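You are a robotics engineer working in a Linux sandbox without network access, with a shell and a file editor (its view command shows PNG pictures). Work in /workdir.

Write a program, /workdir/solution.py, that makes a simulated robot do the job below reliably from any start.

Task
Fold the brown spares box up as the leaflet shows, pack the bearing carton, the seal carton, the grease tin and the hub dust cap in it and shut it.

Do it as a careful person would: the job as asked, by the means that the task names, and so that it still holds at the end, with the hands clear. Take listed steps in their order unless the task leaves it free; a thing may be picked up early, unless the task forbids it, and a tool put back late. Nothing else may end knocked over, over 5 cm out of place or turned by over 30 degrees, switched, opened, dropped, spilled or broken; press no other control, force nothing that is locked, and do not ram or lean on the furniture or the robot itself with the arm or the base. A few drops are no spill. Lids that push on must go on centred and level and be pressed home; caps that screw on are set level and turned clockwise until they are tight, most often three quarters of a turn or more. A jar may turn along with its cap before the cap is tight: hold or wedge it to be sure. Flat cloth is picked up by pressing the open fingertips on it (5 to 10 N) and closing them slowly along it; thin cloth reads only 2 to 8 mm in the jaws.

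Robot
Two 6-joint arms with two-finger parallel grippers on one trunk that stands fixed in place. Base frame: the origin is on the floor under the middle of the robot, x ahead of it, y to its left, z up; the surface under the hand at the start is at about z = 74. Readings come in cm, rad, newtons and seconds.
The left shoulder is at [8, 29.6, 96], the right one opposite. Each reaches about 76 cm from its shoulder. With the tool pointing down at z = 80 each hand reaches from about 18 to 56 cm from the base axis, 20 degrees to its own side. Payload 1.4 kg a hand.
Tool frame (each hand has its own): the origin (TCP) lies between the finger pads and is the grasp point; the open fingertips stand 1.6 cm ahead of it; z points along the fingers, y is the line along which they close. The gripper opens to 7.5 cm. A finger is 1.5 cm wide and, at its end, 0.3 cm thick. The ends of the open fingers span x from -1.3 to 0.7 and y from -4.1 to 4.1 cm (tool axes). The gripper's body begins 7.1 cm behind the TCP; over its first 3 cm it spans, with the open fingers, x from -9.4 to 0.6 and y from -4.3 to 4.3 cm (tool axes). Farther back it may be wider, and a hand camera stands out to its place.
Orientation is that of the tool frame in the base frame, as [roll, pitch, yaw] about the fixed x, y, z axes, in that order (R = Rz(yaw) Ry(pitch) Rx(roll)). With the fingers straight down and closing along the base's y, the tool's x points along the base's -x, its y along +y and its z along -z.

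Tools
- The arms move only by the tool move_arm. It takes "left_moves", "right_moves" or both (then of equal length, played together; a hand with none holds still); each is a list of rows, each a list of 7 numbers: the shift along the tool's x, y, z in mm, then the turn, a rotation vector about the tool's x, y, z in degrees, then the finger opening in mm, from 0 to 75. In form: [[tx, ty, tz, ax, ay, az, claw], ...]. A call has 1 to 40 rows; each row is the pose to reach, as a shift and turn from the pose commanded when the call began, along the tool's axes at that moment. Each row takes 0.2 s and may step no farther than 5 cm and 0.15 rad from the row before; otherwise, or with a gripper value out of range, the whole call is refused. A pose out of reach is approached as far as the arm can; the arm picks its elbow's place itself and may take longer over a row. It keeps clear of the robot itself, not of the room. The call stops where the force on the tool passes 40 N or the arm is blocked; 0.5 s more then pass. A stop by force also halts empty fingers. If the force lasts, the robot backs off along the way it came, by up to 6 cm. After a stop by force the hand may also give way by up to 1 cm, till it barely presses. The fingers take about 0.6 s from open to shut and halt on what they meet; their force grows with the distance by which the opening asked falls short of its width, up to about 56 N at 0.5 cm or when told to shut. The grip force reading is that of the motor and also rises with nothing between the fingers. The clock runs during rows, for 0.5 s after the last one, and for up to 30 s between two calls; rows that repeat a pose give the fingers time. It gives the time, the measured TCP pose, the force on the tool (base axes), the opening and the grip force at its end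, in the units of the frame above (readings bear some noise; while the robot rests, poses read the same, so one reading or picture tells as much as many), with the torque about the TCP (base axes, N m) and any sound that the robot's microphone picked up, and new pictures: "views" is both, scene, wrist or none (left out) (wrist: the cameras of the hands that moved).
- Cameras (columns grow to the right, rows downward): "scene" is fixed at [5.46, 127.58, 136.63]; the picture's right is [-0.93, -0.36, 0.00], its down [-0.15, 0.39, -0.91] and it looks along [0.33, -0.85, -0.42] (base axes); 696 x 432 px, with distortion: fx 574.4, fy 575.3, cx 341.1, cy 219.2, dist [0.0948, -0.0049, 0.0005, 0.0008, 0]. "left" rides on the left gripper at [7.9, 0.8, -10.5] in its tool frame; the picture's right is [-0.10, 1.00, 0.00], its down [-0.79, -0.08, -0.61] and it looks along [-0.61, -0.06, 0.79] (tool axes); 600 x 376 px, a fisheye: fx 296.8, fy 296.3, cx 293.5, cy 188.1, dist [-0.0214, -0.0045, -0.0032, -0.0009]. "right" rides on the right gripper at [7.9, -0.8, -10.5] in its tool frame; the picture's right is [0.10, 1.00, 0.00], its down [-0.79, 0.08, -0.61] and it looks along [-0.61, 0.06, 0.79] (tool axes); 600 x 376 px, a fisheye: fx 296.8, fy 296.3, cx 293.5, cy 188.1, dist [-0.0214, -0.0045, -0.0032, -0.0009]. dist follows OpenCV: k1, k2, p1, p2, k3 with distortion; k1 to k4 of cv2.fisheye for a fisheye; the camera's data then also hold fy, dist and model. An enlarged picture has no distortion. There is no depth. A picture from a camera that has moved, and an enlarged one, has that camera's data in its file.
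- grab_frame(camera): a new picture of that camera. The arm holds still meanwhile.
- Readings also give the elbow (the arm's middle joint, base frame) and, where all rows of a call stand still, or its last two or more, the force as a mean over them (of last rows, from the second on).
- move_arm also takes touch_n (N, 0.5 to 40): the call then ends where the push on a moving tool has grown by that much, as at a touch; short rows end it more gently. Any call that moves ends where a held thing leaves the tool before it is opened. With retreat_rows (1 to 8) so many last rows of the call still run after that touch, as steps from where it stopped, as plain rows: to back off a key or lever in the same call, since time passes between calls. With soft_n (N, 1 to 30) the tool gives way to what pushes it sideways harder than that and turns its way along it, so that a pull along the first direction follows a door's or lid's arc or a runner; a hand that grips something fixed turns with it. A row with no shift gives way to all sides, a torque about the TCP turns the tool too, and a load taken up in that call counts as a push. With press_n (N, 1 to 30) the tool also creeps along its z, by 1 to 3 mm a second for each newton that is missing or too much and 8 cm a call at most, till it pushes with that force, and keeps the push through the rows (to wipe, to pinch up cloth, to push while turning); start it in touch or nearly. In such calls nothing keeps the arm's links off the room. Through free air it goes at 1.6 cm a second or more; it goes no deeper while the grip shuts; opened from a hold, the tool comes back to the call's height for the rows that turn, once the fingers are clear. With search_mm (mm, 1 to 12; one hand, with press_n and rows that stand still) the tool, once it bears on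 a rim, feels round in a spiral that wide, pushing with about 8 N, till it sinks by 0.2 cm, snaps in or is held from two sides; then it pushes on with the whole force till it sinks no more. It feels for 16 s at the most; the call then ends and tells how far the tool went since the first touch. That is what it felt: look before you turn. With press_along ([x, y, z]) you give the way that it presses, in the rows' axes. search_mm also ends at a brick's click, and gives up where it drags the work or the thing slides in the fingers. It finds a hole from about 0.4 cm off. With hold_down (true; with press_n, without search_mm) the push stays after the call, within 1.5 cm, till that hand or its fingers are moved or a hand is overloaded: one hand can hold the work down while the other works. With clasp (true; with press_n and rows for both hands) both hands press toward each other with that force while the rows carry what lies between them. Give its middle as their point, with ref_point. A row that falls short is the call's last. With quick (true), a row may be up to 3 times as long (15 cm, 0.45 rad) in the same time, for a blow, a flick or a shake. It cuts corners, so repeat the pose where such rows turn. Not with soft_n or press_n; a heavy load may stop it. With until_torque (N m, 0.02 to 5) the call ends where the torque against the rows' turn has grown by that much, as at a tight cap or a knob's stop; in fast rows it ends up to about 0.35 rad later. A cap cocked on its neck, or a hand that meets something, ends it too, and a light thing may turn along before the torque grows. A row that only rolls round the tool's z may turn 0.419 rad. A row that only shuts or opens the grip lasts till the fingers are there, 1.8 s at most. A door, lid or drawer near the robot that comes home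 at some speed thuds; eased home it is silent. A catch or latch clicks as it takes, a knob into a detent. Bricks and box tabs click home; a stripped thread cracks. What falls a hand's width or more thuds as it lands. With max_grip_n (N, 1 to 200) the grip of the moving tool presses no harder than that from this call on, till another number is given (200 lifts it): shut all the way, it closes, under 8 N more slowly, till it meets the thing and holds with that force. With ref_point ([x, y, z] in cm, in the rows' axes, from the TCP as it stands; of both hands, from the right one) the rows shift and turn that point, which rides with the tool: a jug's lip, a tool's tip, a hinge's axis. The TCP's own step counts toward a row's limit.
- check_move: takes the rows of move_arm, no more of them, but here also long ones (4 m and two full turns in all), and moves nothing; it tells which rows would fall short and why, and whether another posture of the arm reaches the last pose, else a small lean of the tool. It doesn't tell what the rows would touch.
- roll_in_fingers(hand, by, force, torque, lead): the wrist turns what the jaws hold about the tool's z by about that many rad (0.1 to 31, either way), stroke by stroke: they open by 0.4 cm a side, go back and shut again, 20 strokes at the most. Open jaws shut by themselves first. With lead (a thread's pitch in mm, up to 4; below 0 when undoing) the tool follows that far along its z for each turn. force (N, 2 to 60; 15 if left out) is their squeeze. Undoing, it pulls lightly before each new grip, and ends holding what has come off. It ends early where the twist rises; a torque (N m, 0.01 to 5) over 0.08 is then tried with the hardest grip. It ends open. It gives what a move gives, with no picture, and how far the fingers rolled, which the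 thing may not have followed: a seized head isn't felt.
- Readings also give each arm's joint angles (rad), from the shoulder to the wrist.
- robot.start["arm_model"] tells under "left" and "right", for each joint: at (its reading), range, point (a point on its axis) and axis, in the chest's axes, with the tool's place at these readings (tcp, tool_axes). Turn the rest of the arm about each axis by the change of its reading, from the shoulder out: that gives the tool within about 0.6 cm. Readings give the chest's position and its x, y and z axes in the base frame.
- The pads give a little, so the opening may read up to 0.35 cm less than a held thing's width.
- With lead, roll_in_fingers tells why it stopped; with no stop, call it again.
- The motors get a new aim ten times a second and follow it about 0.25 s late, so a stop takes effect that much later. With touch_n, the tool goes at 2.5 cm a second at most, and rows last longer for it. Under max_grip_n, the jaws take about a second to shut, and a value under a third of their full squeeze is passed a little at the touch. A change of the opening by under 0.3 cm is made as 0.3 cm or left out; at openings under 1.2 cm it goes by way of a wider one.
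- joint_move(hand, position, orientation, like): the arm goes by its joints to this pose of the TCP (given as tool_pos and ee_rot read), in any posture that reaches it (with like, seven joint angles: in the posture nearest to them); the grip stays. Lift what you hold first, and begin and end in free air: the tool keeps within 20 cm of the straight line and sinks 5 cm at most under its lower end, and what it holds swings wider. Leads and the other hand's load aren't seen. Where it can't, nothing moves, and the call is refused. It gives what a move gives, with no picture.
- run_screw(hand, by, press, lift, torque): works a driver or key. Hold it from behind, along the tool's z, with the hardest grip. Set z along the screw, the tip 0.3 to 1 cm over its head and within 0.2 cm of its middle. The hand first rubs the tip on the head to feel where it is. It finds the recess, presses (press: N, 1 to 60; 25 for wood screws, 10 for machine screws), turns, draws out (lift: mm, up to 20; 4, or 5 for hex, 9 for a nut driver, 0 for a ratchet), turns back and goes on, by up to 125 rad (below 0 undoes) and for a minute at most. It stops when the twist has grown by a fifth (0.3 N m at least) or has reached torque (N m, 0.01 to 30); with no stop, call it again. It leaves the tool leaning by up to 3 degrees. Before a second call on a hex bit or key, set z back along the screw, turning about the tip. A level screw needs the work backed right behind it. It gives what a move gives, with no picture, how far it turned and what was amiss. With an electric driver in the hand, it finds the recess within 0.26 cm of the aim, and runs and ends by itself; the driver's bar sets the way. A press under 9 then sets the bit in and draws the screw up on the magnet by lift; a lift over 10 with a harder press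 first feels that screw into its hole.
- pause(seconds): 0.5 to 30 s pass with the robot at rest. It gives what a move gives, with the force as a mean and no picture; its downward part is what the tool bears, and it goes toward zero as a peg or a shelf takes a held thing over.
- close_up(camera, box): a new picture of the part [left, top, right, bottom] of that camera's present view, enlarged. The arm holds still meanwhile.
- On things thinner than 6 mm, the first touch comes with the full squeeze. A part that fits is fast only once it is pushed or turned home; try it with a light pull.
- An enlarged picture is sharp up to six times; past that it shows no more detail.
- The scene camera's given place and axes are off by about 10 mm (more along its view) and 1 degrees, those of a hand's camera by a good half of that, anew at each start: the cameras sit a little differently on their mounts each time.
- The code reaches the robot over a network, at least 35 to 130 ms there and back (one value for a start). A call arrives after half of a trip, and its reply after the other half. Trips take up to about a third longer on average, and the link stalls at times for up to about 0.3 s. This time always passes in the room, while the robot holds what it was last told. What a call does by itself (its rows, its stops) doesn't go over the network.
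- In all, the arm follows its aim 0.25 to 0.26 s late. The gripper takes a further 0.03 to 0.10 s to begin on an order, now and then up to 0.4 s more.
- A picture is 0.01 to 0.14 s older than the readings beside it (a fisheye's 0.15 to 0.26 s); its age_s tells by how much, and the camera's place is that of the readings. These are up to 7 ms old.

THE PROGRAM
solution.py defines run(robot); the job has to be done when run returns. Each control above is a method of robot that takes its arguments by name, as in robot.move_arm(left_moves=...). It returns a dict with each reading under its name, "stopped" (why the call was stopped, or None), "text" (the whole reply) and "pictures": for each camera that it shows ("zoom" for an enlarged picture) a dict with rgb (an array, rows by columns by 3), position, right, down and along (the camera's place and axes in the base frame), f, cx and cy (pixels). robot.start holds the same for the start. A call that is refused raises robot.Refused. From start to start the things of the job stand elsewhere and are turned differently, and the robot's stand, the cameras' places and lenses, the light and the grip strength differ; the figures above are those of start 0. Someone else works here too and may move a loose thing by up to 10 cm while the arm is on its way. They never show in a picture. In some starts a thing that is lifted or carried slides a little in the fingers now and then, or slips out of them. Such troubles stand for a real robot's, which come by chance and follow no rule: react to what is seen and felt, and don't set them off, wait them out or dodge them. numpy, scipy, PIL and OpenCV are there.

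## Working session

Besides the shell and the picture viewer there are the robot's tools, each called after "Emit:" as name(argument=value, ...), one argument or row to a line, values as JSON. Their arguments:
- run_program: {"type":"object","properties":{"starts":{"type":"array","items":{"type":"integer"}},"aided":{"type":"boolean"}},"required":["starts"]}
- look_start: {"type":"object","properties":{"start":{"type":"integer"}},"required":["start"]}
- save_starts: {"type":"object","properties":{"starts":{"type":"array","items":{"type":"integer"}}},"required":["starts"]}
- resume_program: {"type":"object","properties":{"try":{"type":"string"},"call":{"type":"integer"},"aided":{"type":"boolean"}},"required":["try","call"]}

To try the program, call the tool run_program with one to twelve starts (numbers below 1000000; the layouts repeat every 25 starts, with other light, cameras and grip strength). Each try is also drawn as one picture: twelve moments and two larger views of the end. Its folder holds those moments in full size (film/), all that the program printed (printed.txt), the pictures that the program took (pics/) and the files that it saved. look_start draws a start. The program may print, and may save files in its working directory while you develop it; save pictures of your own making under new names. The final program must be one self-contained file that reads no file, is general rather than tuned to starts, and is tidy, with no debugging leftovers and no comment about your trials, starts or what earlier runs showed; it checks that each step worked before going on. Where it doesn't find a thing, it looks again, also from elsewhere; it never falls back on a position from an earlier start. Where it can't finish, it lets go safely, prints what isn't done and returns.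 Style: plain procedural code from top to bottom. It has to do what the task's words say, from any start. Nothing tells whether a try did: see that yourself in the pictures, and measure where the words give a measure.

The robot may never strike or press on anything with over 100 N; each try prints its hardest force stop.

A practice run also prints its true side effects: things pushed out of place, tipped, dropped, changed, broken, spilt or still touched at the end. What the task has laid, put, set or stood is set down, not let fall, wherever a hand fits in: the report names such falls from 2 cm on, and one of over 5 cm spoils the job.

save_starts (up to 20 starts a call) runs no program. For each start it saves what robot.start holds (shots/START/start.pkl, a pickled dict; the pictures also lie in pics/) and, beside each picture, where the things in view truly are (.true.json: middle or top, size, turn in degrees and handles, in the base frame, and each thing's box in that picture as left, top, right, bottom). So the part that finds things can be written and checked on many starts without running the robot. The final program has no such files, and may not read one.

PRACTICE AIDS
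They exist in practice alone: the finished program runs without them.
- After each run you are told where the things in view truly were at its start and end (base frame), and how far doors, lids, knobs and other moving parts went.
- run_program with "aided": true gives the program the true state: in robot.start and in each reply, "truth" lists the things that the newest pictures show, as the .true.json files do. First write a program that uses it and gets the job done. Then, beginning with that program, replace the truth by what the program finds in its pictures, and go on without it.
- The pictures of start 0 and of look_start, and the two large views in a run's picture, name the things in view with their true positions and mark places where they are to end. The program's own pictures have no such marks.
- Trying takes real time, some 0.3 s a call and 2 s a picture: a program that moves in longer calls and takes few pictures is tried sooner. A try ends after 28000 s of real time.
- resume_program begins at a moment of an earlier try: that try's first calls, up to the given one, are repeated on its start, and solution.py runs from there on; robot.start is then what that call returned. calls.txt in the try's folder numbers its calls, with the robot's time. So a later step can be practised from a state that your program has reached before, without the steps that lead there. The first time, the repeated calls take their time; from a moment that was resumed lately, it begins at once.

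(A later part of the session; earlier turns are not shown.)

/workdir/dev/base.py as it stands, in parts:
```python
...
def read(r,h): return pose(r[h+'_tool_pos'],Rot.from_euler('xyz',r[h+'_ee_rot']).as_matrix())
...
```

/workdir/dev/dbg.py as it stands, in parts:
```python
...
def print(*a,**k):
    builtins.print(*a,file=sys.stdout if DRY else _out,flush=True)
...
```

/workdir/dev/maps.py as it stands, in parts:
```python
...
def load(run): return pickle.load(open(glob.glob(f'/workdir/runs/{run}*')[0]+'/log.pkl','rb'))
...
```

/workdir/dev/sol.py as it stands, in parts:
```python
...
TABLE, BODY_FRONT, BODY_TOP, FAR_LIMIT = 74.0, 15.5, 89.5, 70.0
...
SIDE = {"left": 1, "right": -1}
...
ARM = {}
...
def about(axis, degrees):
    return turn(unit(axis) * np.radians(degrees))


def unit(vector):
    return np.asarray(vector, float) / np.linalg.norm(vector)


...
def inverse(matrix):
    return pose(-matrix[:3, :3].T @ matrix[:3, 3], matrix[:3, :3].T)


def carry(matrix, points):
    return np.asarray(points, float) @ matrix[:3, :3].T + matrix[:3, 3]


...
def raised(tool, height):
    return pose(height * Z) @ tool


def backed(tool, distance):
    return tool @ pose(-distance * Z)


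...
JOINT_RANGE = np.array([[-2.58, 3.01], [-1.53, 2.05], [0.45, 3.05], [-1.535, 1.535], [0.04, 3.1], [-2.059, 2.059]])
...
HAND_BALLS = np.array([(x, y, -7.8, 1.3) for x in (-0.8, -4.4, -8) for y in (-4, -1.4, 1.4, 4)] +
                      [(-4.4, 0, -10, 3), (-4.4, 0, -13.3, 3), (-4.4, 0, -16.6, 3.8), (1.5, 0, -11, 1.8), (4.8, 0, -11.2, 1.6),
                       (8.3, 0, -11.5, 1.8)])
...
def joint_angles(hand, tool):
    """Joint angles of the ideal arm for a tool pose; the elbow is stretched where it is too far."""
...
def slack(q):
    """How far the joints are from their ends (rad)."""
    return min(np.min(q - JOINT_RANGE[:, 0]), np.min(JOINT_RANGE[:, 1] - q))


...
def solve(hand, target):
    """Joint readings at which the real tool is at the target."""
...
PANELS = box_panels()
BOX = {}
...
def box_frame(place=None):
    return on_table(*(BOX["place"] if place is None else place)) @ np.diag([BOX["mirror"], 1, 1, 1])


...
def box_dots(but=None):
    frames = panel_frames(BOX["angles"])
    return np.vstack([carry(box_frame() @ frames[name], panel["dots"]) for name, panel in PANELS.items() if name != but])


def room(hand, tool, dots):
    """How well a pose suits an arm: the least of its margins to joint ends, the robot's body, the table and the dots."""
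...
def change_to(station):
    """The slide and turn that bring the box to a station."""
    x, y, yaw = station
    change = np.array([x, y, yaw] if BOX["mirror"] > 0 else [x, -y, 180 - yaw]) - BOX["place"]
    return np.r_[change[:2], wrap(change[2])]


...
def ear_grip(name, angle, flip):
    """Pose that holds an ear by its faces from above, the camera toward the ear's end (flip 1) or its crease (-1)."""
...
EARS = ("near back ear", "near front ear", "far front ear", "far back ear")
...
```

```bash
cd /workdir; grep -h -B2 'packed?' runs/067_start*/out.txt | grep -v '^--' | cut -c1-170 | head -100
```

```text
[492] grease tin 40.8,-6.2 err 0.2,0.7,0 score 0.00 q 0.83
[494] grease tin 40.6,-6.9 err -0.0,0.0,0 score 1.49 q 0.80
  packed? grease tin True True True True
[509] hub dust cap 34.3,-4.4 err 0.1,-0.0,0 score 0.00 q 0.51
[511] hub dust cap 33.9,-5.0 err -0.3,-0.6,0 score 1.17 q 0.66
  packed? hub dust cap True True True True
[527] bearing carton 43.2,-0.5 err 0.6,-0.1,-0 score 0.00 q 0.71
[529] bearing carton 42.8,-0.6 err 0.1,-0.2,-2 score 1.50 q 0.82
  packed? bearing carton True True True True
[544] seal carton 38.0,2.2 err 1.3,-0.4,0 score 0.00 q 0.82
[546] seal carton 37.3,2.1 err 0.6,-0.5,-2 score 1.44 q 0.94
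  packed? seal carton True True True True
[514] bearing carton 40.2,7.0 err 0.3,-0.6,-5 score 0.00 q 0.71
[516] bearing carton 39.9,7.7 err 0.0,0.0,0 score 1.50 q 0.78
  packed? bearing carton True True True True
[531] seal carton 33.6,4.6 err 0.1,-0.4,-0 score 0.00 q 0.67
[533] seal carton 33.6,5.1 err 0.1,0.1,-2 score 1.47 q 0.91
  packed? seal carton True True True True
[549] grease tin 42.5,0.9 err 0.3,0.1,0 score 0.00 q 0.81
[551] grease tin 42.6,1.0 err 0.3,0.2,0 score 1.50 q 0.76
  packed? grease tin True True True True
[566] hub dust cap 37.2,-1.6 err 0.5,0.2,0 score 0.00 q 0.68
[568] hub dust cap 37.0,-1.6 err 0.3,0.2,0 score 1.13 q 0.68
  packed? hub dust cap True True True True
[466] grease tin 40.3,-6.1 err 0.1,0.6,0 score 0.00 q 0.79
[468] grease tin 40.3,-6.5 err 0.1,0.2,0 score 1.50 q 0.71
  packed? grease tin True True True True
[483] hub dust cap 33.5,-3.6 err -0.3,0.2,0 score 0.00 q 0.46
[485] hub dust cap 33.4,-4.3 err -0.4,-0.5,0 score 1.21 q 0.52
  packed? hub dust cap True True True True
[501] bearing carton 43.6,-0.5 err 0.6,-0.1,-0 score 0.00 q 0.68
[503] bearing carton 43.1,-0.4 err 0.0,-0.0,-1 score 1.50 q 0.80
  packed? bearing carton True True True True
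[518] seal carton 37.8,2.4 err 1.3,-0.6,-4 score 0.00 q 0.82
[520] seal carton 37.1,2.5 err 0.6,-0.5,0 score 1.47 q 0.91
  packed? seal carton True True True True
[480] grease tin 40.3,-7.1 err 0.2,0.6,0 score 0.00 q 0.74
[482] grease tin 40.2,-7.5 err 0.1,0.2,0 score 1.50 q 0.80
  packed? grease tin True True True True
[497] hub dust cap 33.9,-4.6 err 0.0,-0.1,0 score 0.00 q 0.62
[499] hub dust cap 33.8,-4.4 err -0.1,0.1,0 score 1.18 q 0.68
  packed? hub dust cap True True True True
[516] bearing carton 43.4,-0.5 err 0.6,0.1,0 score 0.00 q 0.87
[518] bearing carton 43.1,-0.6 err 0.3,0.1,-5 score 1.49 q 0.73
  packed? bearing carton True True True True
[533] seal carton 37.2,1.9 err 0.6,-0.1,-3 score 0.00 q 0.88
[535] seal carton 37.1,1.9 err 0.5,-0.1,-11 score 1.10 q 0.95
  packed? seal carton True True True True
[507] bearing carton 41.1,6.9 err 0.4,-0.5,-11 score 0.00 q 0.57
[509] bearing carton 41.0,6.9 err 0.3,-0.5,6 score 1.50 q 0.56
  packed? bearing carton True True True True
[524] seal carton 34.3,3.6 err 0.3,-0.8,0 score 0.00 q 0.53
[526] seal carton 34.0,4.2 err -0.0,-0.1,-1 score 1.47 q 0.83
  packed? seal carton True True True True
[578] grease tin 43.3,0.4 err 0.3,0.2,0 score 0.00 q 0.82
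[580] grease tin 43.3,0.4 err 0.4,0.3,0 score 1.50 q 0.74
  packed? grease tin True True True True
[631] hub dust cap 38.3,-2.3 err 0.7,0.2,0 score 0.00 q 0.51
[633] hub dust cap 37.9,-2.4 err 0.3,0.1,0 score 1.27 q 0.51
  packed? hub dust cap True True True True
[499] bearing carton 39.2,7.5 err 0.4,-0.3,-8 score 0.00 q 0.50
[501] bearing carton 39.1,7.5 err 0.3,-0.3,4 score 1.50 q 0.59
  packed? bearing carton True True True True
[516] seal carton 32.9,4.4 err 0.2,-0.3,-2 score 0.00 q 0.75
[518] seal carton 32.7,4.9 err 0.0,0.2,-1 score 1.49 q 0.93
  packed? seal carton True True True True
[534] grease tin 42.1,1.2 err 0.3,0.1,0 score 0.00 q 0.83
[536] grease tin 42.2,1.5 err 0.4,0.4,0 score 1.50 q 0.77
  packed? grease tin True True True True
[551] hub dust cap 36.2,-1.3 err 0.6,0.5,0 score 0.00 q 0.61
[553] hub dust cap 35.2,-2.0 err -0.4,-0.2,0 score 1.30 q 0.57
  packed? hub dust cap True True True True
[544] bearing carton 40.2,6.6 err 0.3,-0.2,-3 score 0.00 q 0.96
[546] bearing carton 40.2,6.8 err 0.2,0.0,3 score 1.50 q 0.85
  packed? bearing carton True True True True
[561] seal carton 33.6,4.0 err 0.2,-0.4,-0 score 0.00 q 0.93
[563] seal carton 33.6,4.2 err 0.2,-0.1,-1 score 1.45 q 0.95
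  packed? seal carton True True True True
[579] grease tin 42.8,0.6 err 0.2,0.0,0 score 0.00 q 0.81
[581] grease tin 43.0,0.8 err 0.4,0.2,0 score 1.50 q 0.77
  packed? grease tin True True True True
[596] hub dust cap 37.7,-1.9 err 1.1,0.5,0 score 0.00 q 0.64
[598] hub dust cap 37.2,-2.1 err 0.6,0.3,0 score 1.24 q 0.36
  packed? hub dust cap True True False True
[496] bearing carton 40.7,6.4 err 0.4,-0.5,-6 score 0.00 q 0.51
[498] bearing carton 40.6,6.9 err 0.3,-0.0,-3 score 1.41 q 0.76
  packed? bearing carton True True True True
[513] seal carton 33.8,3.7 err 0.1,-0.8,9 score 0.00 q 0.68
[515] seal carton 33.9,4.4 err 0.2,-0.0,-1 score 1.48 q 0.90
  packed? seal carton True True True True
[531] grease tin 43.2,0.8 err 0.6,0.1,0 score 0.00 q 0.91
[533] grease tin 42.8,0.8 err 0.2,0.2,0 score 1.50 q 0.76
  packed? grease tin True True True True
[548] hub dust cap 37.5,-1.8 err 0.7,0.4,0 score 0.00 q 0.61
[550] hub dust cap 36.5,-2.3 err -0.3,-0.2,0 score 1.17 q 0.33
  packed? hub dust cap True True False True
```

```bash
cd /workdir; ls runs | tail -30; cat dev/dbg.py | head -120; cat dev/e22.py
```

```text
062_start16
062_start19
062_start6
063_start13
063_start14
063_start17
063_start18
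063_start20
063_start21
063_start22
063_start23
063_start24
064_start1000
064_start1002
064_start1003
064_start1004
064_start1005
064_start1007
064_start1008
064_start1009
065_start10
066_start10
067_start2001
067_start2005
067_start2006
067_start2010
067_start2012
067_start2019
067_start2021
067_start2022

# ---- development hooks
import pickle, time, os, sys, builtins, json, traceback, glob
DRY=os.environ.get('DRY')
LOG=[]; MARKS={}; SKIP=[]; TRUE={}; SEEN=[]
_out=open('out.txt','w')
def print(*a,**k):
    builtins.print(*a,file=sys.stdout if DRY else _out,flush=True)
def _copy(x): return pickle.loads(pickle.dumps(x))
class _Packed:
    def __init__(s,a,kind): s.b=cv2.imencode(kind,a,[cv2.IMWRITE_JPEG_QUALITY,96,cv2.IMWRITE_JPEG_SAMPLING_FACTOR,cv2.IMWRITE_JPEG_SAMPLING_FACTOR_444] if kind=='.jpg' else [])[1]
    def __reduce__(s): return eval,("__import__('cv2').imdecode(b,-1)",{'b':s.b})
def _light(r):
    if not r.get('pictures'): return r
    return dict(r,pictures={k:dict(p,rgb=_Packed(p['rgb'],'.jpg')) for k,p in r['pictures'].items()})
_call=call
def call(name,**a):
    STATE['n']=STATE.get('n',0)+1
    r=_call(name,**a)
    for l in r.get('text','').splitlines():
        if 'heard' in l: print('  ~',STATE['n'],l[:120])
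    for x in r.get('truth') or []: TRUE[x['name']]=dict(x,n=STATE['n'])
    LOG.append(dict(n=STATE['n'],name=name,args=a,r=_light(r),aim={h:ARM[h]['aim'] for h in HANDS},cmd={h:ARM[h]['command'] for h in HANDS},tool={h:tool_now(h) for h in HANDS},cams={c:camera_now(c) for c in ('scene',)+HANDS} if 'mount' in ARM['right'] else None,box=_copy(BOX)))
    return r
def _state():
    s={k:v for k,v in STATE.items() if k!='robot'}; s['reading']={k:v for k,v in s['reading'].items() if k!='pictures'}
    return _copy(dict(ARM={h:{k:v for k,v in ARM[h].items() if k!='unwarp'} for h in HANDS},BOX=BOX,PARTS=PARTS,STATE=s))
def mark(name):
    STATE['stage']=name; MARKS[STATE.get('n',0)]=_state()
def restore(robot,run,n):
    d=pickle.load(open(glob.glob(f'/workdir/runs/{run}*')[0]+'/marks.pkl','rb')); m=d['marks'][n]
    ARM.update(m['ARM']); BOX.update(m['BOX']); STATE.update(m['STATE']); PARTS.update(m['PARTS']); STATE['robot']=robot
    if not isinstance(BOX.get('pinched'),dict): BOX['pinched']={k:int(k in BOX.get('pinched',())) for k in PANELS}
    robot.start['pictures']=d['pictures']; SKIP[:]=[STATE['stage']]; MARKS.update({k:v for k,v in d['marks'].items() if k<=n})
def save():
    pickle.dump(dict(marks=MARKS,pictures=STATE['robot'].start['pictures']),open('marks.pkl','wb'))
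    pickle.dump(dict(log=LOG,seen=SEEN,start=STATE['robot'].start,**_state()),open('log.pkl','wb'))
SHORT={'near front ear':'nFe','far front ear':'fFe','near back ear':'nBe','far back ear':'fBe','near side':'nS','far side':'fS','front wall':'F','wall top':'top','inner wall':'inn','back wall':'B','lid':'lid','lid flap':'flap','far lid wing':'fW','near lid wing':'nW'}
def true_name(name):
    a,b=('right','left')[::BOX['mirror']]
    return 'brown spares box '+name.replace('near',a).replace('far',b)
def true_box(age=12):
    t=TRUE.get('brown spares box'); n=STATE['n']
    place=np.array([*t['centre'][:2],t['yaw']]) if t and n-t['n']<age else None
    return place,{k:TRUE[true_name(k)]['now'] for k in SHORT if true_name(k) in TRUE and n-TRUE[true_name(k)]['n']<age}
def truth_line(age=1):
    place,ang=true_box(age); t=TRUE.get('brown spares box')
    return (f"box {place[0]},{place[1]},{place[2]:.0f} "+(f"tilt {t['tilt']} " if t['tilt'] else '') if place is not None else '')+' '.join(f'{SHORT[k]}={v:.0f}' for k,v in ang.items() if abs(v)>3 and abs(v-BOX['angles'][k])>3)
def gauge():
    if 'gauge' not in STATE:
        t=true_box(999)[0]
        STATE['gauge']=np.eye(4) if t is None else on_table(*BOX['place'])@inverse(on_table(*t))
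        print('gauge',np.round(BOX['place']-t,1) if t is not None else None)
    return STATE['gauge']
def gauged(p):
    F=gauge()@on_table(*p); return np.array([F[0,3],F[1,3],np.degrees(np.arctan2(F[1,0],F[0,0]))])
def _pack(v): return dict({k:x for k,x in v.items() if k!='signs'},rgb=_Packed(v['rgb'],'.jpg'),free=_Packed(v['free'],'.png'))
def judge(views,names,place,angles,share):
    t,ang=true_box(); t=None if t is None else gauged(t)
    SEEN.append(dict(kind='box',n=STATE['n'],views=[_pack(v) for v in views],names=names,before=_copy(BOX),parts=_copy(PARTS),place=place,angles=angles,true=(t,ang)))
    e='' if t is None else 'err %.1f,%.1f,%.1f'%(*(place-t)[:2],wrap(place[2]-t[2]))
    print(f"[{STATE['n']}] t{STATE['reading']['time_s']:.0f} {STATE.get('stage')}: {place[0]:.1f},{place[1]:.1f},{wrap(place[2]):.0f} {e} sh {share:.2f}",' '.join(f"{SHORT[k]}={angles[k]:.0f}({ang.get(k,np.nan):.0f})" for k in SHORT if k in names or abs(angles[k]-ang.get(k,angles[k]))>7))
def judge_part(name,view,place,score,quality):
    t=TRUE.get(name); t=gauged([*t['centre'][:2],t['yaw']]) if t and t['n']==STATE['n'] else None
    SEEN.append(dict(kind='part',n=STATE['n'],views=[_pack(view)],name=name,before=_copy(BOX),parts=_copy(PARTS),place=place,true=t))
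    e='' if t is None else 'err %.1f,%.1f,%.0f'%(*(place-t)[:2],(place[2]-t[2]+45)%90-45 if PARTS[name]['square'] else 0)
    print(f"[{STATE['n']}] {name} {place[0]:.1f},{place[1]:.1f} {e} score {score:.2f} q {quality:.2f}")
def show(name,w):
    print('  way',name,*([w['hand'],w['toward'].astype(int).tolist()[:2],w['lean'],w['shift']] if 'hand' in w else []),round(w['margin'],1))
def tell(label='',who=HANDS,cam='scene'):
    if not STATE.get('verbose',VERBOSE): return
    r=call('grab_frame',camera=cam); R=STATE['reading']
    F=inverse(box_frame())
    def one(h):
        q=read_joints(h); tau=STIFFNESS*(joint_angles(h,ARM[h]['command'])-q); w=np.array([1/.5,1/1.4,1/.9,1/.12,1/.09,1/.09])
        force=np.linalg.lstsq(leverage(h,q,ARM[h]['touch'])*w[:,None],tau*w,rcond=None)[0]
        T=F@tool_now(h)
        g=lambda v,n:' '.join(f'{x:.{n}f}' for x in v)
        return f"{h[0]} tip({g(carry(T,ARM[h]['touch']),1)}) F({g(F[:3,:3]@force,0)}) o{R[h+'_opening']}"
    print(f"    ({STATE['n']}) {label}: {truth_line()} |",*[one(h) for h in HANDS if h in who and tool_now(h)[2,3]<92])
    return r
VERBOSE=True
def peek(hand,at,r=2.0):
    return enlarge(hand,carry(box_frame(),[np.add(at,[a,b,c]) for a in(-r,r) for b in(-r,r) for c in (-r/2,r/2)]))
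if DRY:
    sys.path.insert(0,'/workdir/dev')
    import coll
    def audit(tracks):
        n=max(map(len,tracks.values())); worst={}
        def note(k,v):
            if v<worst.get(k[0],(1e9,))[0]: worst[k[0]]=(round(float(v),2),k[1])
        for i in range(0,n):
            c={}
            for h in HANDS:
                q,g=(tracks[h][min(i,len(tracks[h])-1)][:2] if h in tracks else (ARM[h]['q'],ARM[h]['grip']))
                c[h]=a=coll.capsules(globals(),h,q,g/10)
                if h in tracks:
                    m=np.minimum(q-JOINT_RANGE[:,0],JOINT_RANGE[:,1]-q); note(('slack',f'{h[0]} J{m.argmin()+1} row{i}/{n}'),m.min())
                    d=coll.platform(a); note(('body',f'{h[0]} {coll.NAMES[a[3][d.argmin()]]} row{i}/{n}'),d.min())
                    w=true_tool(h,q,0)@inverse(chain(h,q)[0]); d=np.minimum(carry(w,a[0])[:,2],carry(w,a[1])[:,2])-a[2]-TABLE; d[a[3]==0]=99
                    note(('table',f'{h[0]} {coll.NAMES[a[3][d.argmin()]]} row{i}/{n}'),d.min())
            d=coll.arm_arm(c['left'],c['right']); a,b=np.unravel_index(d.argmin(),d.shape)
            note(('arms',f"{coll.NAMES[c['left'][3][a]]}-{coll.NAMES[c['right'][3][b]]} row{i}/{n}"),d.min())
        bad={k:v for k,v in worst.items() if v[0]<dict(slack=0.015,body=1.5,table=0.2,arms=1.5)[k]}
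        if bad:
            f=sys._getframe(1); where=[]
            while f:
                if f.f_code.co_name not in('play','go','swing','<module>','audit') and 'solution' in f.f_code.co_filename: where.append(f'{f.f_code.co_name}:{f.f_lineno}')
                f=f.f_back
            print('  ! '+' '.join(where[:2]),bad)
    _play=play
    def play(tracks,**o):
        audit(tracks); return _play(tracks,**o)
    def call(name,**a):
        R=dict(STATE['reading'],stopped=None,text=''); STATE['n']=STATE.get('n',0)+1
        for h in HANDS:
            T=chain(h,ARM[h]['q'])[0]
            R.update({h+'_tool_pos':T[:3,3],h+'_ee_rot':Rotation.from_matrix(T[:3,:3]).as_euler('xyz'),h+'_opening':ARM[h]['grip']/10,h+'_finger_force':10})
        R['time_s']=R['time_s']+0.6+0.2*len(a.get('left_moves') or a.get('right_moves') or [])
        STATE['clicks']=2
_shut_box=shut_box
def shut_box():
    _shut_box(); tell('shut'); press_lid(); look("back wall","lid","lid flap")
```

```bash
cd /workdir; grep -h 'the back wall:' runs/06[237]_start*/out.txt | cut -c1-170 | awk 'NF>0' | grep -E 'B=(1|2|3)[0-9]' | head -60
```

```text
[456] t1117 the back wall: 39.1,-2.2,-22 err -0.1,0.0,1.3 sh 0.97 B=30(31) lid=22(21) flap=52(51)
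[475] t1136 the back wall: 39.4,-1.3,-24 err 0.2,0.1,0.1 sh 0.97 B=26(30) lid=28(22) flap=41(51)
[445] t1119 the back wall: 39.5,1.8,-158 err 0.2,-0.2,-1.0 sh 0.98 B=33(31) lid=21(22) flap=52(51)
[511] t1228 the back wall: 38.9,2.1,-157 err 0.3,-0.3,0.5 sh 0.97 B=25(29) lid=29(21) flap=46(52)
[467] t1142 the back wall: 39.0,2.5,-157 err 0.0,-0.2,0.1 sh 0.98 B=28(31) lid=26(22) flap=48(51)
[474] t1138 the back wall: 39.6,1.2,-156 err 0.2,-0.2,0.9 sh 0.97 B=24(31) lid=33(22) flap=37(50)
[524] t1274 the back wall: 39.0,1.0,-156 err 0.3,-0.3,-0.1 sh 0.97 B=28(90) lid=26(22) flap=47(51)
[448] t1075 the back wall: 39.2,-1.6,-23 err 0.3,0.4,-0.1 sh 0.98 B=33(30) lid=21(21) flap=70(51)
[472] t1135 the back wall: 39.6,-2.3,-22 err 0.1,0.1,0.3 sh 0.96 B=30(30) lid=24(22) flap=34(51)
[484] t1166 the back wall: 39.5,-2.4,-22 err -0.0,-0.0,0.2 sh 0.98 B=30(30) lid=22(22) flap=48(51)
[462] t1153 the back wall: 39.4,1.8,-158 err 0.1,-0.2,0.1 sh 0.98 B=34(31) lid=20(22) flap=56(51)
[513] t1227 the back wall: 39.3,1.1,-157 err 0.0,-0.3,0.4 sh 0.97 B=32(31) lid=22(22) flap=50(51)
[487] t1170 the back wall: 39.2,1.9,-157 err -0.1,0.0,0.3 sh 0.97 B=30(31) lid=24(22) flap=42(51)
[489] t1208 the back wall: 39.2,2.5,-157 err 0.2,-0.2,0.5 sh 0.98 B=29(32) lid=25(21) flap=50(52)
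[445] t1104 the back wall: 39.2,2.1,-157 err 0.2,-0.2,0.3 sh 0.98 B=31(90) lid=21(22) flap=52(52)
[501] t1222 the back wall: 39.4,2.0,-158 err 0.2,-0.0,-0.3 sh 0.98 B=29(31) lid=25(22) flap=50(51)
[463] t1104 the back wall: 39.3,1.8,-157 err 0.1,-0.3,1.0 sh 0.98 B=30(30) lid=24(22) flap=66(50)
[451] t1094 the back wall: 39.6,1.1,-157 err 0.3,-0.1,-0.6 sh 0.98 B=29(30) lid=25(22) flap=80(51)
[464] t1088 the back wall: 39.4,-1.9,-23 err 0.0,0.2,-0.5 sh 0.97 B=26(32) lid=30(22) flap=35(51)
[476] t1117 the back wall: 39.3,-2.2,-22 err -0.0,-0.2,0.4 sh 0.98 B=27(32) lid=28(22) flap=46(51)
[498] t1185 the back wall: 38.9,2.3,-158 err 0.2,-0.5,-0.2 sh 0.96 B=34(31) lid=20(21) flap=55(52)
[450] t1070 the back wall: 39.1,-1.8,-23 err 0.1,0.2,0.1 sh 0.98 B=33(31) lid=21(22) flap=68(51)
[464] t1108 the back wall: 39.2,-2.3,-22 err 0.4,0.2,0.5 sh 0.97 B=37(32) lid=17(22) flap=52(51)
[491] t1182 the back wall: 39.6,1.9,-157 err 0.0,0.1,-0.2 sh 0.96 B=36(30) lid=14(22) flap=54(51)
[483] t1177 the back wall: 37.9,2.6,-157 err 0.1,0.1,-1.3 sh 0.96 B=30(84) lid=22(21) flap=48(53)
[492] t1161 the back wall: 39.0,2.1,-157 err 0.3,-0.4,0.6 sh 0.97 B=29(87) lid=24(21) flap=74(52)
[480] t1135 the back wall: 39.2,2.1,-157 err 0.2,-0.1,-0.0 sh 0.98 B=28(30) lid=26(22) flap=40(51)
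```

```bash
cd /workdir; grep -n -B12 -A14 'out of reach' runs/067_start2019/out.txt | cut -c1-200 | head -80; echo; grep -n -B14 -A8 "hand's reach" runs/062_start19/out.txt | cut -c1-200
```

```text
53-    check left [-0.1 -0.3  0.4] gain 445
54-[223] t526 lifting the inner wall: 40.1,3.8,165 err -0.1,0.0,-0.7 sh 0.97 inn=-2(0)
55-  way inner wall left [-1, 0] 8 -2 5.7
56-    check left [ 0.1 -0.2  0. ] gain 879
57-    (237) pinched: box 40.1,4.1,166 inn=58 | l tip(2.0 -15.1 0.4) F(-1 1 -12) o4.56
58-[243] t565 lifting the inner wall: 40.2,4.1,165 err -0.1,0.1,-0.9 sh 0.98 inn=16(21)
59-    check right [0.  0.1 0. ] gain 271
60-  ear near back ear left -1 162
61-    (253) ear: box 40.0,4.2,166 nBe=162 fBe=-21 | l tip(7.7 5.7 3.8) F(-0 1 -0) o0.2
62-  ear near front ear left -1 152
63-    (259) ear: box 40.0,4.2,166 nFe=153 | l tip(7.2 -5.8 3.6) F(-0 -0 0) o0.2
64-  ear far front ear left -1 22
65:Trying again: the far front ear is out of reach.
66-[268] t639 the ears: 40.2,4.2,165 err 0.0,0.1,-0.3 sh 0.97 nFe=87(89) fFe=-20(-20) nBe=97(95) fBe=-22(-21)
67-    check right [-0.2 -0.  -0.3] gain 862
68-  ear far front ear left 1 152
69-    (278) ear: box 40.0,4.2,166 fFe=152 | l tip(-7.0 -5.0 4.1) F(-0 0 0) o0.2
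70-[284] t686 the ears: 40.1,4.1,165 err 0.1,0.0,-0.2 sh 0.97 nFe=87(89) fFe=88(89) nBe=97(95) fBe=-22(-21)
71-    check left [-0.1 -0.2  0. ] gain 593
72-  ear far back ear right 1 162
73-    (294) ear: box 39.9,4.2,166 fBe=159 | r tip(-7.4 5.0 3.8) F(-0 -1 0) o0.2
74-[300] t734 the ears: 40.0,4.1,165 err -0.0,0.0,-0.5 sh 0.98 nFe=87(89) fFe=90(89) nBe=97(94) fBe=95(93)
75-    check left [ 0.  -0.1  0.2] gain 120
76-    (314) front up: box 40.0,4.7,166 F=89 inn=19 | l tip(0.1 -8.7 10.0) F(0 4 2) o0.2
77-[320] t784 the front wall: 40.2,4.9,165 err 0.1,0.3,-0.2 sh 0.97 F=40(42) inn=63(54)
78-    check left [-0.1 -0.7  0.2] gain 1687
79-cut short: stopped in row 17 (left hand): the held thing left the tool; the commanded pose is now the measured one

7-[66] grease tin 48.6,-38.2 err -0.2,-0.1,0 score 1.50 q 0.99
8-  grip grease tin 3.0 0 12
9-[69] grease tin 52.1,-34.6 err -0.4,-0.1,0 score 0.00 q 0.55
10-[72] grease tin 52.3,-34.5 err -0.2,-0.0,0 score 1.32 q 1.00
11-  grip grease tin 3.0 0 12
12-[75] grease tin 52.3,-34.5 err -0.2,-0.0,0 score 0.00 q 0.97
13-  park grease tin 3.8 [ 50 -42]
14-[83] park bearing carton
15-[86] bearing carton 73.0,32.0 err 0.1,-0.0,-1 score 1.42 q 1.00
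16-  grip bearing carton -1.3 25 48
17-[90] bearing carton 64.0,31.5 err 0.5,-0.0,5 score 1.46 q 1.00
18-  grip bearing carton 3.0 49 30
19-[93] bearing carton 64.1,31.6 err 0.6,0.0,1 score 0.00 q 0.99
20-  park bearing carton 3.7 [51 38]
21:Trying again: a pose is out of the left hand's reach.
22-the left hand is at the end of its reach
23-[100] t227 park bearing carton: 51.5,6.8,152 err 0.1,-0.0,0.0 sh 0.98 
24-  survey bearing carton [62.4 32. ] 1.55 next 1.00
25-  survey seal carton [30.8 17.6] 1.72 next 1.00
26-  survey grease tin [ 49.2 -42. ] 1.48 next 0.98
27-  survey hub dust cap [ 55.2 -28.4] 1.32 next 0.68
28-[121] bearing carton 62.7,32.1 err 0.2,-0.1,-0 score 1.47 q 1.00
29-  grip bearing carton 3.0 38 30
```

```bash
cd /workdir; grep -h 'far side wall:' runs/06[237]_start*/out.txt | grep -E 'fS=(8|9)' | cut -c1-170 | head -40; grep 'far side wall:' runs/067_start2019/out.txt
```

```text
[208] t476 the far side wall: 42.5,2.0,45 err 0.0,0.1,0.9 sh 0.95 fFe=-18(-20) fBe=-22(-20) fS=92(89)
[225] t497 the far side wall: 42.4,4.2,43 err 0.1,-0.0,0.3 sh 0.97 fFe=-21(-21) fBe=-21(-21) fS=92(89)
[196] t463 the far side wall: 42.2,-3.9,138 err -0.0,-0.0,-0.4 sh 0.97 fFe=-18(-17) fBe=-17(-18) fS=90(89)
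[262] t590 the far side wall: 42.8,-3.8,137 err 0.1,0.0,0.0 sh 0.96 fFe=-26(-24) fBe=-23(-24) fS=92(90)
[218] t503 the far side wall: 42.5,-2.7,133 err -0.0,-0.1,-0.8 sh 0.98 fFe=-19(-22) fBe=-22(-22) fS=90(90)
[223] t495 the far side wall: 43.0,-3.4,133 err 0.0,-0.1,-0.0 sh 0.98 fFe=-18(-18) fBe=-18(-18) fS=88(89)
[242] t562 the far side wall: 43.4,-2.0,137 err -0.2,0.2,-0.4 sh 0.98 fFe=-20(-18) fBe=-18(-18) fS=88(89)
[196] t445 the far side wall: 42.6,3.0,43 err -0.1,0.0,-0.1 sh 0.98 fFe=-22(-22) fBe=-24(-23) fS=90(90)
[191] t428 the far side wall: 41.5,2.3,43 err 0.1,-0.0,-0.7 sh 0.98 fFe=-0(1) fBe=-1(0) fS=8(7)
[224] t507 the far side wall: 41.8,2.6,43 err -0.1,-0.1,-0.5 sh 0.98 fFe=-21(-19) fBe=-21(-20) fS=88(89)
[212] t500 the far side wall: 42.2,-3.2,134 err -0.0,0.1,-0.1 sh 0.98 fFe=-20(-20) fBe=-20(-20) fS=90(89)
[251] t560 the far side wall: 42.6,-3.0,138 err -0.1,-0.1,0.4 sh 0.97 fFe=-18(-19) fBe=-20(-20) fS=90(89)
[235] t539 the far side wall: 41.6,-3.5,134 err -0.0,0.1,-0.3 sh 0.98 fFe=-12(-13) fBe=-13(-13) fS=88(88)
[208] t478 the far side wall: 41.6,-1.8,137 err 0.1,0.1,-0.3 sh 0.98 fFe=0(0) fBe=-3(0) fS=8(6)
[241] t558 the far side wall: 41.7,-1.8,137 err 0.1,-0.0,0.3 sh 0.98 fFe=-16(-17) fBe=-16(-17) fS=88(88)
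[196] t457 the far side wall: 42.7,-3.7,134 err 0.1,-0.1,0.1 sh 0.97 fFe=-20(-21) fBe=-22(-22) fS=90(90)
[235] t544 the far side wall: 42.1,-3.2,138 err 0.1,-0.1,-0.6 sh 0.98 fFe=-20(-21) fBe=-20(-21) fS=90(89)
[211] t472 the far side wall: 42.5,-2.5,137 err 0.1,-0.0,0.9 sh 0.98 fFe=-20(-20) fBe=-20(-21) fS=88(89)
[200] t450 the far side wall: 42.0,-3.2,137 err 0.1,0.0,-0.2 sh 0.97 fFe=-16(-15) fBe=-16(-15) fS=90(88)
[209] t457 the far side wall: 42.7,2.0,44 err 0.0,-0.0,0.6 sh 0.97 fFe=-19(-20) fBe=-20(-20) fS=90(89)
[239] t537 the far side wall: 43.0,-4.7,137 err 0.0,0.0,0.4 sh 0.97 fFe=-23(-22) fBe=-21(-22) fS=90(90)
[197] t440 the far side wall: 42.6,2.4,44 err -0.2,-0.1,0.6 sh 0.98 fFe=-18(-20) fBe=-21(-20) fS=90(89)
[210] t464 the far side wall: 41.7,3.2,43 err 0.0,0.1,-0.1 sh 0.96 fFe=-22(-20) fBe=-20(-21) fS=92(89)
[238] t545 the far side wall: 42.0,-3.8,137 err -0.0,0.0,-0.1 sh 0.98 fFe=-19(-18) fBe=-18(-18) fS=89(89)
[213] t500 the far side wall: 43.0,-2.8,136 err -0.3,0.1,-0.9 sh 0.97 fFe=-19(-20) fBe=-26(-21) fS=90(89)
[237] t524 the far side wall: 42.5,-1.4,136 err 0.1,0.0,-0.2 sh 0.97 fFe=-18(-20) fBe=-22(-20) fS=90(89)
[227] t504 the far side wall: 42.2,-3.5,137 err -0.1,-0.1,-0.4 sh 0.98 fFe=-21(-23) fBe=-22(-23) fS=90(90)
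[198] t456 the far side wall: 42.5,-2.0,135 err -0.0,0.1,-1.1 sh 0.98 fFe=-2(1) fBe=4(0) fS=25(28)
[213] t500 the far side wall: 43.0,-2.8,136 err -0.3,0.1,-0.9 sh 0.97 fFe=-19(-20) fBe=-26(-21) fS=90(89)
```

```bash
cd /workdir; cat > /tmp/ear.py <<'E'
import sys,pickle,glob; sys.path.insert(0,'/workdir/dev')
import sol; from sol import *
def parts(hand,tool,dots):
    q = joint_angles(hand, tool @ ARM[hand]["warp"])
    balls = np.vstack([HAND_BALLS, (-8.4, 0, -5.2, 1.5)])
    link = about(Z, -SIDE[hand] * np.degrees(q[0])) @ about(Y, np.degrees(sum(q[1:4]))) @ Z
    centres = np.vstack([carry(tool, balls[:, :3]), carry(tool, [-4.4, 0, -16.63]) - 7.4 * link])
    radii = np.r_[balls[:, 3], 3.5]
    body = np.hypot(np.maximum(centres[:, 0] - BODY_FRONT, 0), np.maximum(centres[:, 2] - BODY_TOP, 0)) - radii
    D=cdist(centres, dots); things = D.min(1) - radii
    m=np.minimum(q-JOINT_RANGE[:,0],JOINT_RANGE[:,1]-q)
    i=things.argmin()
    return f"slack {25 * (slack(q) - 0.05):.1f} J{m.argmin()+1} body {body.min() - 2:.1f} table {5 * (np.min(centres[:, 2] - radii) - TABLE - 0.4):.1f} things {4 * (things.min() - 0.4):.1f} ball {i} at {carry(inverse(box_frame()),dots[D[i].argmin()]).round(1)}"
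d=pickle.load(open('/workdir/runs/067_start2019/log.pkl','rb'))
ARM.update(d['ARM'])
for n in (260,273):
    e=[l for l in d['log'] if l['n']==n][0]; BOX.update(e['box'])
    print(n,BOX['place'].round(1),{k:round(v) for k,v in BOX['angles'].items() if abs(v)>1})
    dots=box_dots()
    for flip in (1,-1):
        for a in (-19,0,22,30,60,100,152):
            t=ear_grip('far front ear',a,flip); print(flip,a,parts('left',t,dots),'|',parts('left',raised(t,3),dots)[:14])
E
python3 /tmp/ear.py
```

```text
260 [ 40.2   4.1 164.5] {'inner wall': 24, 'near side': 89, 'near front ear': 87, 'near back ear': 97, 'far side': 90, 'far front ear': -19, 'far back ear': -26}
1 -19 slack 6.3 J4 body 27.3 table 43.3 things 13.1 ball 18 at [-8.7 -4.9  5.4] | slack 3.9 J4 b
1 0 slack 5.0 J4 body 27.9 table 42.9 things 12.7 ball 18 at [-8.7 -4.9  5.4] | slack 2.6 J4 b
1 22 slack 3.8 J4 body 28.3 table 42.5 things 13.8 ball 18 at [-8.7 -4.9  5.4] | slack 1.2 J4 b
1 30 slack 3.5 J4 body 28.0 table 42.4 things 14.6 ball 18 at [-8.7 -4.9  5.4] | slack 0.9 J4 b
1 60 slack 2.9 J4 body 23.6 table 42.0 things 17.7 ball 18 at [-8.7 -6.9  5.4] | slack 0.2 J4 b
1 100 slack 4.0 J4 body 20.0 table 41.9 things 18.2 ball 18 at [ -9.5 -11.1   5.3] | slack 1.4 J4 b
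1 152 slack 7.3 J4 body 23.8 table 42.4 things 13.4 ball 18 at [-10.  -12.6   5.3] | slack 4.9 J4 b
-1 -19 slack 2.0 J3 body 29.6 table 41.9 things 24.7 ball 2 at [-10.  -12.6   5.3] | slack -1.6 J3 
-1 0 slack 9.2 J4 body 30.0 table 42.9 things 24.4 ball 1 at [-10.  -12.6   5.3] | slack 6.9 J4 b
-1 22 slack 0.9 J6 body 27.5 table 44.1 things 24.8 ball 1 at [-10.  -12.6   5.3] | slack 0.9 J6 b
-1 30 slack -2.9 J6 body 26.0 table 44.5 things 25.1 ball 0 at [-10.  -12.6   5.3] | slack -2.9 J6 
-1 60 slack -17.8 J6 body 22.0 table 45.6 things 26.8 ball 0 at [-10.  -12.6   5.3] | slack -17.8 J6
-1 100 slack -18.1 J6 body 20.8 table 45.9 things 18.9 ball 18 at [ 4.7 -9.   5.3] | slack -18.1 J6
-1 152 slack 7.1 J6 body 22.1 table 44.4 things 21.6 ball 18 at [-8.7  2.   5.4] | slack 6.7 J4 b
273 [ 40.2   4.2 165.1] {'inner wall': 24, 'near side': 89, 'near front ear': 87, 'near back ear': 97, 'far side': 90, 'far front ear': -20, 'far back ear': -22}
1 -19 slack 6.5 J4 body 27.3 table 43.3 things 13.1 ball 18 at [-8.7 -4.9  5.4] | slack 4.2 J4 b
1 0 slack 5.3 J4 body 27.8 table 42.9 things 12.7 ball 18 at [-8.7 -4.9  5.4] | slack 2.9 J4 b
1 22 slack 4.1 J4 body 28.2 table 42.5 things 13.8 ball 18 at [-8.7 -4.9  5.4] | slack 1.6 J4 b
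1 30 slack 3.8 J4 body 27.9 table 42.4 things 14.6 ball 18 at [-8.7 -4.9  5.4] | slack 1.3 J4 b
1 60 slack 3.3 J4 body 23.5 table 42.0 things 17.7 ball 18 at [-8.7 -6.9  5.4] | slack 0.7 J4 b
1 100 slack 4.3 J4 body 19.9 table 41.9 things 18.1 ball 18 at [ -9.5 -11.1   5.3] | slack 1.8 J4 b
1 152 slack 7.6 J4 body 23.8 table 42.4 things 13.4 ball 18 at [-10.  -12.6   5.3] | slack 5.2 J4 b
-1 -19 slack 3.1 J3 body 29.6 table 41.9 things 24.7 ball 2 at [-10.  -12.6   5.3] | slack 0.2 J3 b
-1 0 slack 9.5 J4 body 29.8 table 42.9 things 24.4 ball 1 at [-10.  -12.6   5.3] | slack 7.2 J4 b
-1 22 slack 0.8 J6 body 27.3 table 44.1 things 24.8 ball 1 at [-10.  -12.6   5.3] | slack 0.8 J6 b
-1 30 slack -3.0 J6 body 25.8 table 44.5 things 25.1 ball 0 at [-10.  -12.6   5.3] | slack -3.0 J6 
-1 60 slack -17.9 J6 body 21.8 table 45.6 things 26.8 ball 0 at [-10.  -12.6   5.3] | slack -17.9 J6
-1 100 slack -17.9 J6 body 20.7 table 45.9 things 18.9 ball 18 at [ 4.7 -9.   5.3] | slack -17.9 J6
-1 152 slack 7.2 J6 body 22.0 table 44.4 things 21.6 ball 18 at [-8.7  2.   5.4] | slack 6.8 J4 b
```

```bash
cd /workdir; grep -h '  ear ' runs/06[237]_start*/out.txt | sort | uniq -c; cat > /tmp/ear2.py <<'E'
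import sys,pickle,glob; sys.path.insert(0,'/workdir/dev')
import sol; from sol import *
rng=np.random.default_rng(0)
res={}
for run in glob.glob('/workdir/runs/06[37]_start*'):
    d=pickle.load(open(run+'/marks.pkl','rb'))['marks']; m=d[max(d)]
    ARM.update(m['ARM']); BOX.update(m['BOX'])
    for k in range(4):
        BOX['angles']=dict.fromkeys(PANELS,0.0); BOX['angles'].update({'inner wall':24,'near side':89,'far side':89,**{e:-20 for e in EARS}})
        BOX['place']=BOX['place']+change_to(FOR_FRONT)+np.r_[2*unit(rng.normal(size=2)),rng.choice([-4.5,4.5])]
        for name in EARS:
            hand=BOX['hands'][name==EARS[-1]]; most=162 if 'back' in name else 152; dots=box_dots()
            solve(hand,ear_grip(name,60,1))
            for flip in (1,-1):
                a=[room(hand,ear_grip(name,x,flip),dots) for x in np.linspace(-20,most,14)]
                b=[room(hand,raised(ear_grip(name,x,flip),3),dots) for x in np.linspace(-20,most,14)]
                res.setdefault((name,flip),[]).append((min(a),min(a[:-2]),min(b),b[0],room(hand,raised(ear_grip(name,-20,flip),6),dots),room(hand,backed(ear_grip(name,most-63,flip),5),dots)))
            BOX['angles'][name]=most-65
for k,v in res.items():
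    v=np.array(v); print(k,'min',v.min(0).round(1),'med',np.median(v,0).round(1),'max',v.max(0).round(1))
E
python3 /tmp/ear2.py
```

```text
      1   ear far back ear left 1 156
      4   ear far back ear left 1 159
      2   ear far back ear left 1 162
      1   ear far back ear right 1 156
     11   ear far back ear right 1 159
      6   ear far back ear right 1 162
      1   ear far front ear left -1 22
     18   ear far front ear left 1 152
      1   ear far front ear left 1 21
      7   ear far front ear right 1 152
     18   ear near back ear left -1 162
      7   ear near back ear right -1 162
     18   ear near front ear left -1 152
      7   ear near front ear right -1 152
('near back ear', 1) min [-28.3 -28.3 -28.3  -3.2  -3.2 -10.7] med [-26.2 -26.2 -26.2   1.3   1.4  -6.3] max [-25.3 -25.3 -25.3   4.4   5.7  -1.8]
('near back ear', -1) min [-2.4 -2.4 -2.3 -2.3  0.   4.4] med [0.2 0.2 0.2 0.2 1.4 5.9] max [3.7 3.7 3.7 3.7 4.4 8.2]
('near front ear', 1) min [-28.3 -28.3 -28.3   6.7   7.2 -26.6] med [-27.2 -27.2 -27.2   9.6  10.  -20.7] max [-25.5 -25.5 -25.5  12.8  13.2 -15. ]
('near front ear', -1) min [-5.3 -5.3 -5.3 -5.3 -5.3  7.2] med [0.9 0.9 0.9 0.9 0.9 9.7] max [ 8.8  8.8  8.8  8.8  8.8 12.4]
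('far front ear', 1) min [-6.5 -6.5 -6.5 -6.5 -6.5 -6.5] med [5.6 5.6 4.4 4.5 2.9 4.3] max [9.7 9.7 8.8 9.1 6.7 8. ]
('far front ear', -1) min [-28.3 -28.3 -28.3  -6.5  -6.5 -28.3] med [-26.9 -26.9 -26.9   3.8   0.7 -24.2] max [-24.9 -24.9 -24.9  10.2   7.8 -19.4]
('far back ear', 1) min [-5.1 -3.6 -6.5 -6.5 -6.5 -6.5] med [ 0.   8.4 -0.3  7.4  4.9  6.6] max [ 5.8 11.4  5.8 11.5  9.1 10. ]
('far back ear', -1) min [-28.3 -28.3 -28.3  -0.3  -0.4  -8.6] med [-26.7 -26.7 -26.7   4.9   4.   -2.2] max [-24.7 -24.7 -24.7  10.6   8.2   3.9]
```

```bash
cd /workdir; cat > /tmp/ear3.py <<'E'
import sys,pickle,glob; sys.path.insert(0,'/workdir/dev')
import sol; from sol import *
exec(open('/tmp/ear.py').read().split("d=pickle")[0].split("from sol import *")[1])
d=pickle.load(open('/workdir/runs/067_start2019/marks.pkl','rb'))['marks']; m=d[max(d)]
ARM.update(m['ARM']); BOX.update(m['BOX'])
for off in ((0,0,0),(0,0,4.5),(0,0,-4.5),(2,0,0),(-2,0,0),(0,2,0),(0,-2,0)):
    BOX['angles']=dict.fromkeys(PANELS,0.0); BOX['angles'].update({'inner wall':24,'near side':89,'far side':89,**{e:-20 for e in EARS}})
    BOX['place']=BOX['place']+change_to(FOR_FRONT)+off
    print(off)
    for name,flip in zip(EARS,(-1,-1,1,1)):
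        hand=BOX['hands'][name==EARS[-1]]; most=162 if 'back' in name else 152; dots=box_dots()
        solve(hand,ear_grip(name,60,flip))
        xs=np.linspace(-20,most,30); a=[room(hand,ear_grip(name,x,flip),dots) for x in xs]; x=xs[np.argmin(a)]
        print('  ',name,round(x),parts(hand,ear_grip(name,x,flip),dots)[:52],'| up6',parts(hand,raised(ear_grip(name,-20,flip),6),dots)[:14])
        BOX['angles'][name]=most-65
E
python3 /tmp/ear3.py
```

```text
(0, 0, 0)
   near back ear -20 slack 14.2 J4 body 0.6 table 41.9 things 24.7 ball 2 | up6 slack 9.5 J4 b
   near front ear -20 slack 1.0 J6 body 8.8 table 41.9 things 24.7 ball 1  | up6 slack 1.0 J6 b
   far front ear 10 slack 3.5 J4 body 28.1 table 42.7 things 12.9 ball 1 | up6 slack -1.6 J4 
   far back ear 162 slack 2.6 J6 body 24.0 table 42.6 things 13.1 ball 1 | up6 slack 8.7 J4 b
(0, 0, 4.5)
   near back ear -20 slack 12.8 J4 body 1.8 table 41.9 things 24.7 ball 2 | up6 slack 8.2 J4 b
   near front ear -20 slack -2.0 J6 body 7.1 table 41.9 things 24.7 ball 1 | up6 slack -2.0 J6 
   far front ear 16 slack 5.0 J4 body 27.3 table 42.6 things 13.3 ball 1 | up6 slack 0.6 J4 b
   far back ear 162 slack 4.3 J4 body 24.6 table 42.6 things 13.1 ball 1 | up6 slack 7.7 J4 b
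(0, 0, -4.5)
   near back ear -20 slack 15.4 J4 body -0.4 table 41.9 things 24.7 ball  | up6 slack 10.7 J4 
   near front ear -20 slack 3.9 J6 body 10.5 table 41.9 things 24.7 ball 1 | up6 slack 3.9 J6 b
   far front ear 10 slack 1.7 J4 body 28.3 table 42.7 things 12.9 ball 1 | up6 slack -6.5 J3 
   far back ear 162 slack 0.7 J6 body 23.4 table 42.6 things 13.1 ball 1 | up6 slack 9.6 J4 b
(2, 0, 0)
   near back ear -20 slack 13.5 J4 body 2.6 table 41.9 things 24.7 ball 2 | up6 slack 8.9 J4 b
   near front ear -20 slack 1.5 J6 body 10.8 table 41.9 things 24.7 ball 1 | up6 slack 1.5 J6 b
   far front ear -20 slack -6.5 J3 body 28.9 table 43.3 things 13.2 ball  | up6 slack -6.5 J3 
   far back ear 162 slack 2.9 J4 body 26.0 table 42.6 things 13.1 ball 1 | up6 slack 7.0 J4 b
(-2, 0, 0)
   near back ear -20 slack 14.7 J4 body -1.4 table 41.9 things 24.7 ball  | up6 slack 10.1 J4 
   near front ear -20 slack 0.5 J6 body 6.8 table 41.9 things 24.7 ball 1  | up6 slack 0.5 J6 b
   far front ear 16 slack 6.4 J4 body 26.1 table 42.6 things 13.3 ball 1 | up6 slack 2.3 J4 b
   far back ear 162 slack 2.1 J6 body 22.0 table 42.6 things 13.1 ball 1 | up6 slack 10.1 J4 
(0, 2, 0)
   near back ear -20 slack 15.6 J4 body 0.6 table 41.9 things 24.7 ball 2 | up6 slack 10.9 J4 
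   near front ear -20 slack 2.9 J6 body 8.8 table 41.9 things 24.7 ball 1  | up6 slack 2.9 J6 b
   far front ear 16 slack 4.9 J4 body 28.1 table 42.6 things 13.3 ball 1 | up6 slack 0.5 J4 b
   far back ear 162 slack 1.8 J6 body 24.0 table 42.6 things 13.1 ball 1 | up6 slack 7.8 J4 b
(0, -2, 0)
   near back ear -20 slack 12.6 J4 body 0.6 table 41.9 things 24.7 ball 2 | up6 slack 8.0 J4 b
   near front ear -20 slack -0.8 J6 body 8.8 table 41.9 things 24.7 ball 1 | up6 slack -0.8 J6 
   far front ear 10 slack 1.6 J4 body 28.1 table 42.7 things 12.9 ball 1 | up6 slack -6.5 J3 
   far back ear 162 slack 3.6 J6 body 24.0 table 42.6 things 13.1 ball 1 | up6 slack 9.5 J4 b
```

```bash
cd /workdir; cat > /tmp/ear4.py <<'E'
import sys,pickle,glob; sys.path.insert(0,'/workdir/dev')
import sol; from sol import *
ms=[]
for run in sorted(glob.glob('/workdir/runs/06[237]_start*')):
    d=pickle.load(open(run+'/marks.pkl','rb'))['marks']; ms.append(d[max(d)])
print(len(ms))
for off in ((0,0,0),(0.3,-0.4,-2),(-0.5,0,0),(-1,0,0),(-0.5,1,0),(-1,1,0),(1,0,0),(0,-1,0),(0,0,-4),(0,0,4),(-0.5,1,-4),(-0.5,1,4),(0.5,1,0)):
    res={}
    for m in ms:
        ARM.update(m['ARM']); BOX.update(m['BOX'])
        BOX['angles']=dict.fromkeys(PANELS,0.0); BOX['angles'].update({'inner wall':24,'near side':89,'far side':89,**{e:-20 for e in EARS}})
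        BOX['place']=BOX['place']+change_to(np.add(FOR_FRONT,off))
        for name,flip in zip(EARS,(-1,-1,1,1)):
            hand=BOX['hands'][name==EARS[-1]]; most=152; dots=box_dots()[::30]
            up=slack(solve(hand,raised(ear_grip(name,-20,flip),6)))
            s=[];r=[]
            for x in np.linspace(-20,most,7):
                t=ear_grip(name,x,flip); s.append(slack(solve(hand,t))); r.append(room(hand,t,dots))
            res.setdefault(name,[]).append((up,min(s),min(r)))
    print(off,' | '.join('%s up %.2f s %.2f r %.1f'%(k[:7],*np.min(v,0)) for k,v in res.items()))
E
python3 /tmp/ear4.py
```

```text
25
(0, 0, 0) near ba up 0.47 s 0.39 r 0.6 | near fr up 0.05 s 0.04 r -0.1 | far fro up 0.05 s 0.24 r 4.7 | far bac up 0.20 s 0.16 r 2.7
(0.3, -0.4, -2) near ba up 0.47 s 0.43 r 0.5 | near fr up 0.09 s 0.08 r 0.8 | far fro up -0.03 s 0.20 r 3.7 | far bac up 0.22 s 0.14 r 2.1
(-0.5, 0, 0) near ba up 0.47 s 0.38 r 0.1 | near fr up 0.04 s 0.04 r -0.3 | far fro up 0.08 s 0.24 r 4.8 | far bac up 0.22 s 0.15 r 2.6
(-1, 0, 0) near ba up 0.48 s 0.37 r -0.4 | near fr up 0.04 s 0.03 r -0.4 | far fro up 0.11 s 0.25 r 4.9 | far bac up 0.24 s 0.15 r 2.5
(-0.5, 1, 0) near ba up 0.50 s 0.40 r 0.1 | near fr up 0.08 s 0.08 r 0.7 | far fro up 0.11 s 0.22 r 4.3 | far bac up 0.19 s 0.14 r 2.2
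(-1, 1, 0) near ba up 0.50 s 0.39 r -0.4 | near fr up 0.07 s 0.07 r 0.6 | far fro up 0.14 s 0.23 r 4.4 | far bac up 0.21 s 0.13 r 2.0
(1, 0, 0) near ba up 0.46 s 0.41 r 1.6 | near fr up 0.06 s 0.05 r 0.1 | far fro up -0.05 s 0.19 r 3.4 | far bac up 0.15 s 0.17 r 3.0
(0, -1, 0) near ba up 0.44 s 0.37 r 0.6 | near fr up 0.01 s 0.01 r -1.0 | far fro up 0.01 s 0.23 r 4.4 | far bac up 0.22 s 0.18 r 3.2
(0, 0, -4) near ba up 0.51 s 0.47 r -0.3 | near fr up 0.15 s 0.14 r 2.4 | far fro up -0.02 s 0.18 r 3.2 | far bac up 0.24 s 0.09 r 1.0
(0, 0, 4) near ba up 0.43 s 0.31 r 1.6 | near fr up -0.06 s -0.06 r -2.8 | far fro up 0.10 s 0.30 r 6.1 | far bac up 0.14 s 0.23 r 4.4
(-0.5, 1, -4) near ba up 0.53 s 0.48 r -0.8 | near fr up 0.18 s 0.18 r 3.2 | far fro up 0.06 s 0.16 r 2.9 | far bac up 0.24 s 0.07 r 0.4
(-0.5, 1, 4) near ba up 0.46 s 0.32 r 1.1 | near fr up -0.03 s -0.03 r -2.0 | far fro up 0.15 s 0.28 r 5.8 | far bac up 0.14 s 0.20 r 3.8
(0.5, 1, 0) near ba up 0.49 s 0.42 r 1.1 | near fr up 0.09 s 0.09 r 0.9 | far fro up 0.04 s 0.21 r 4.1 | far bac up 0.14 s 0.15 r 2.4
```

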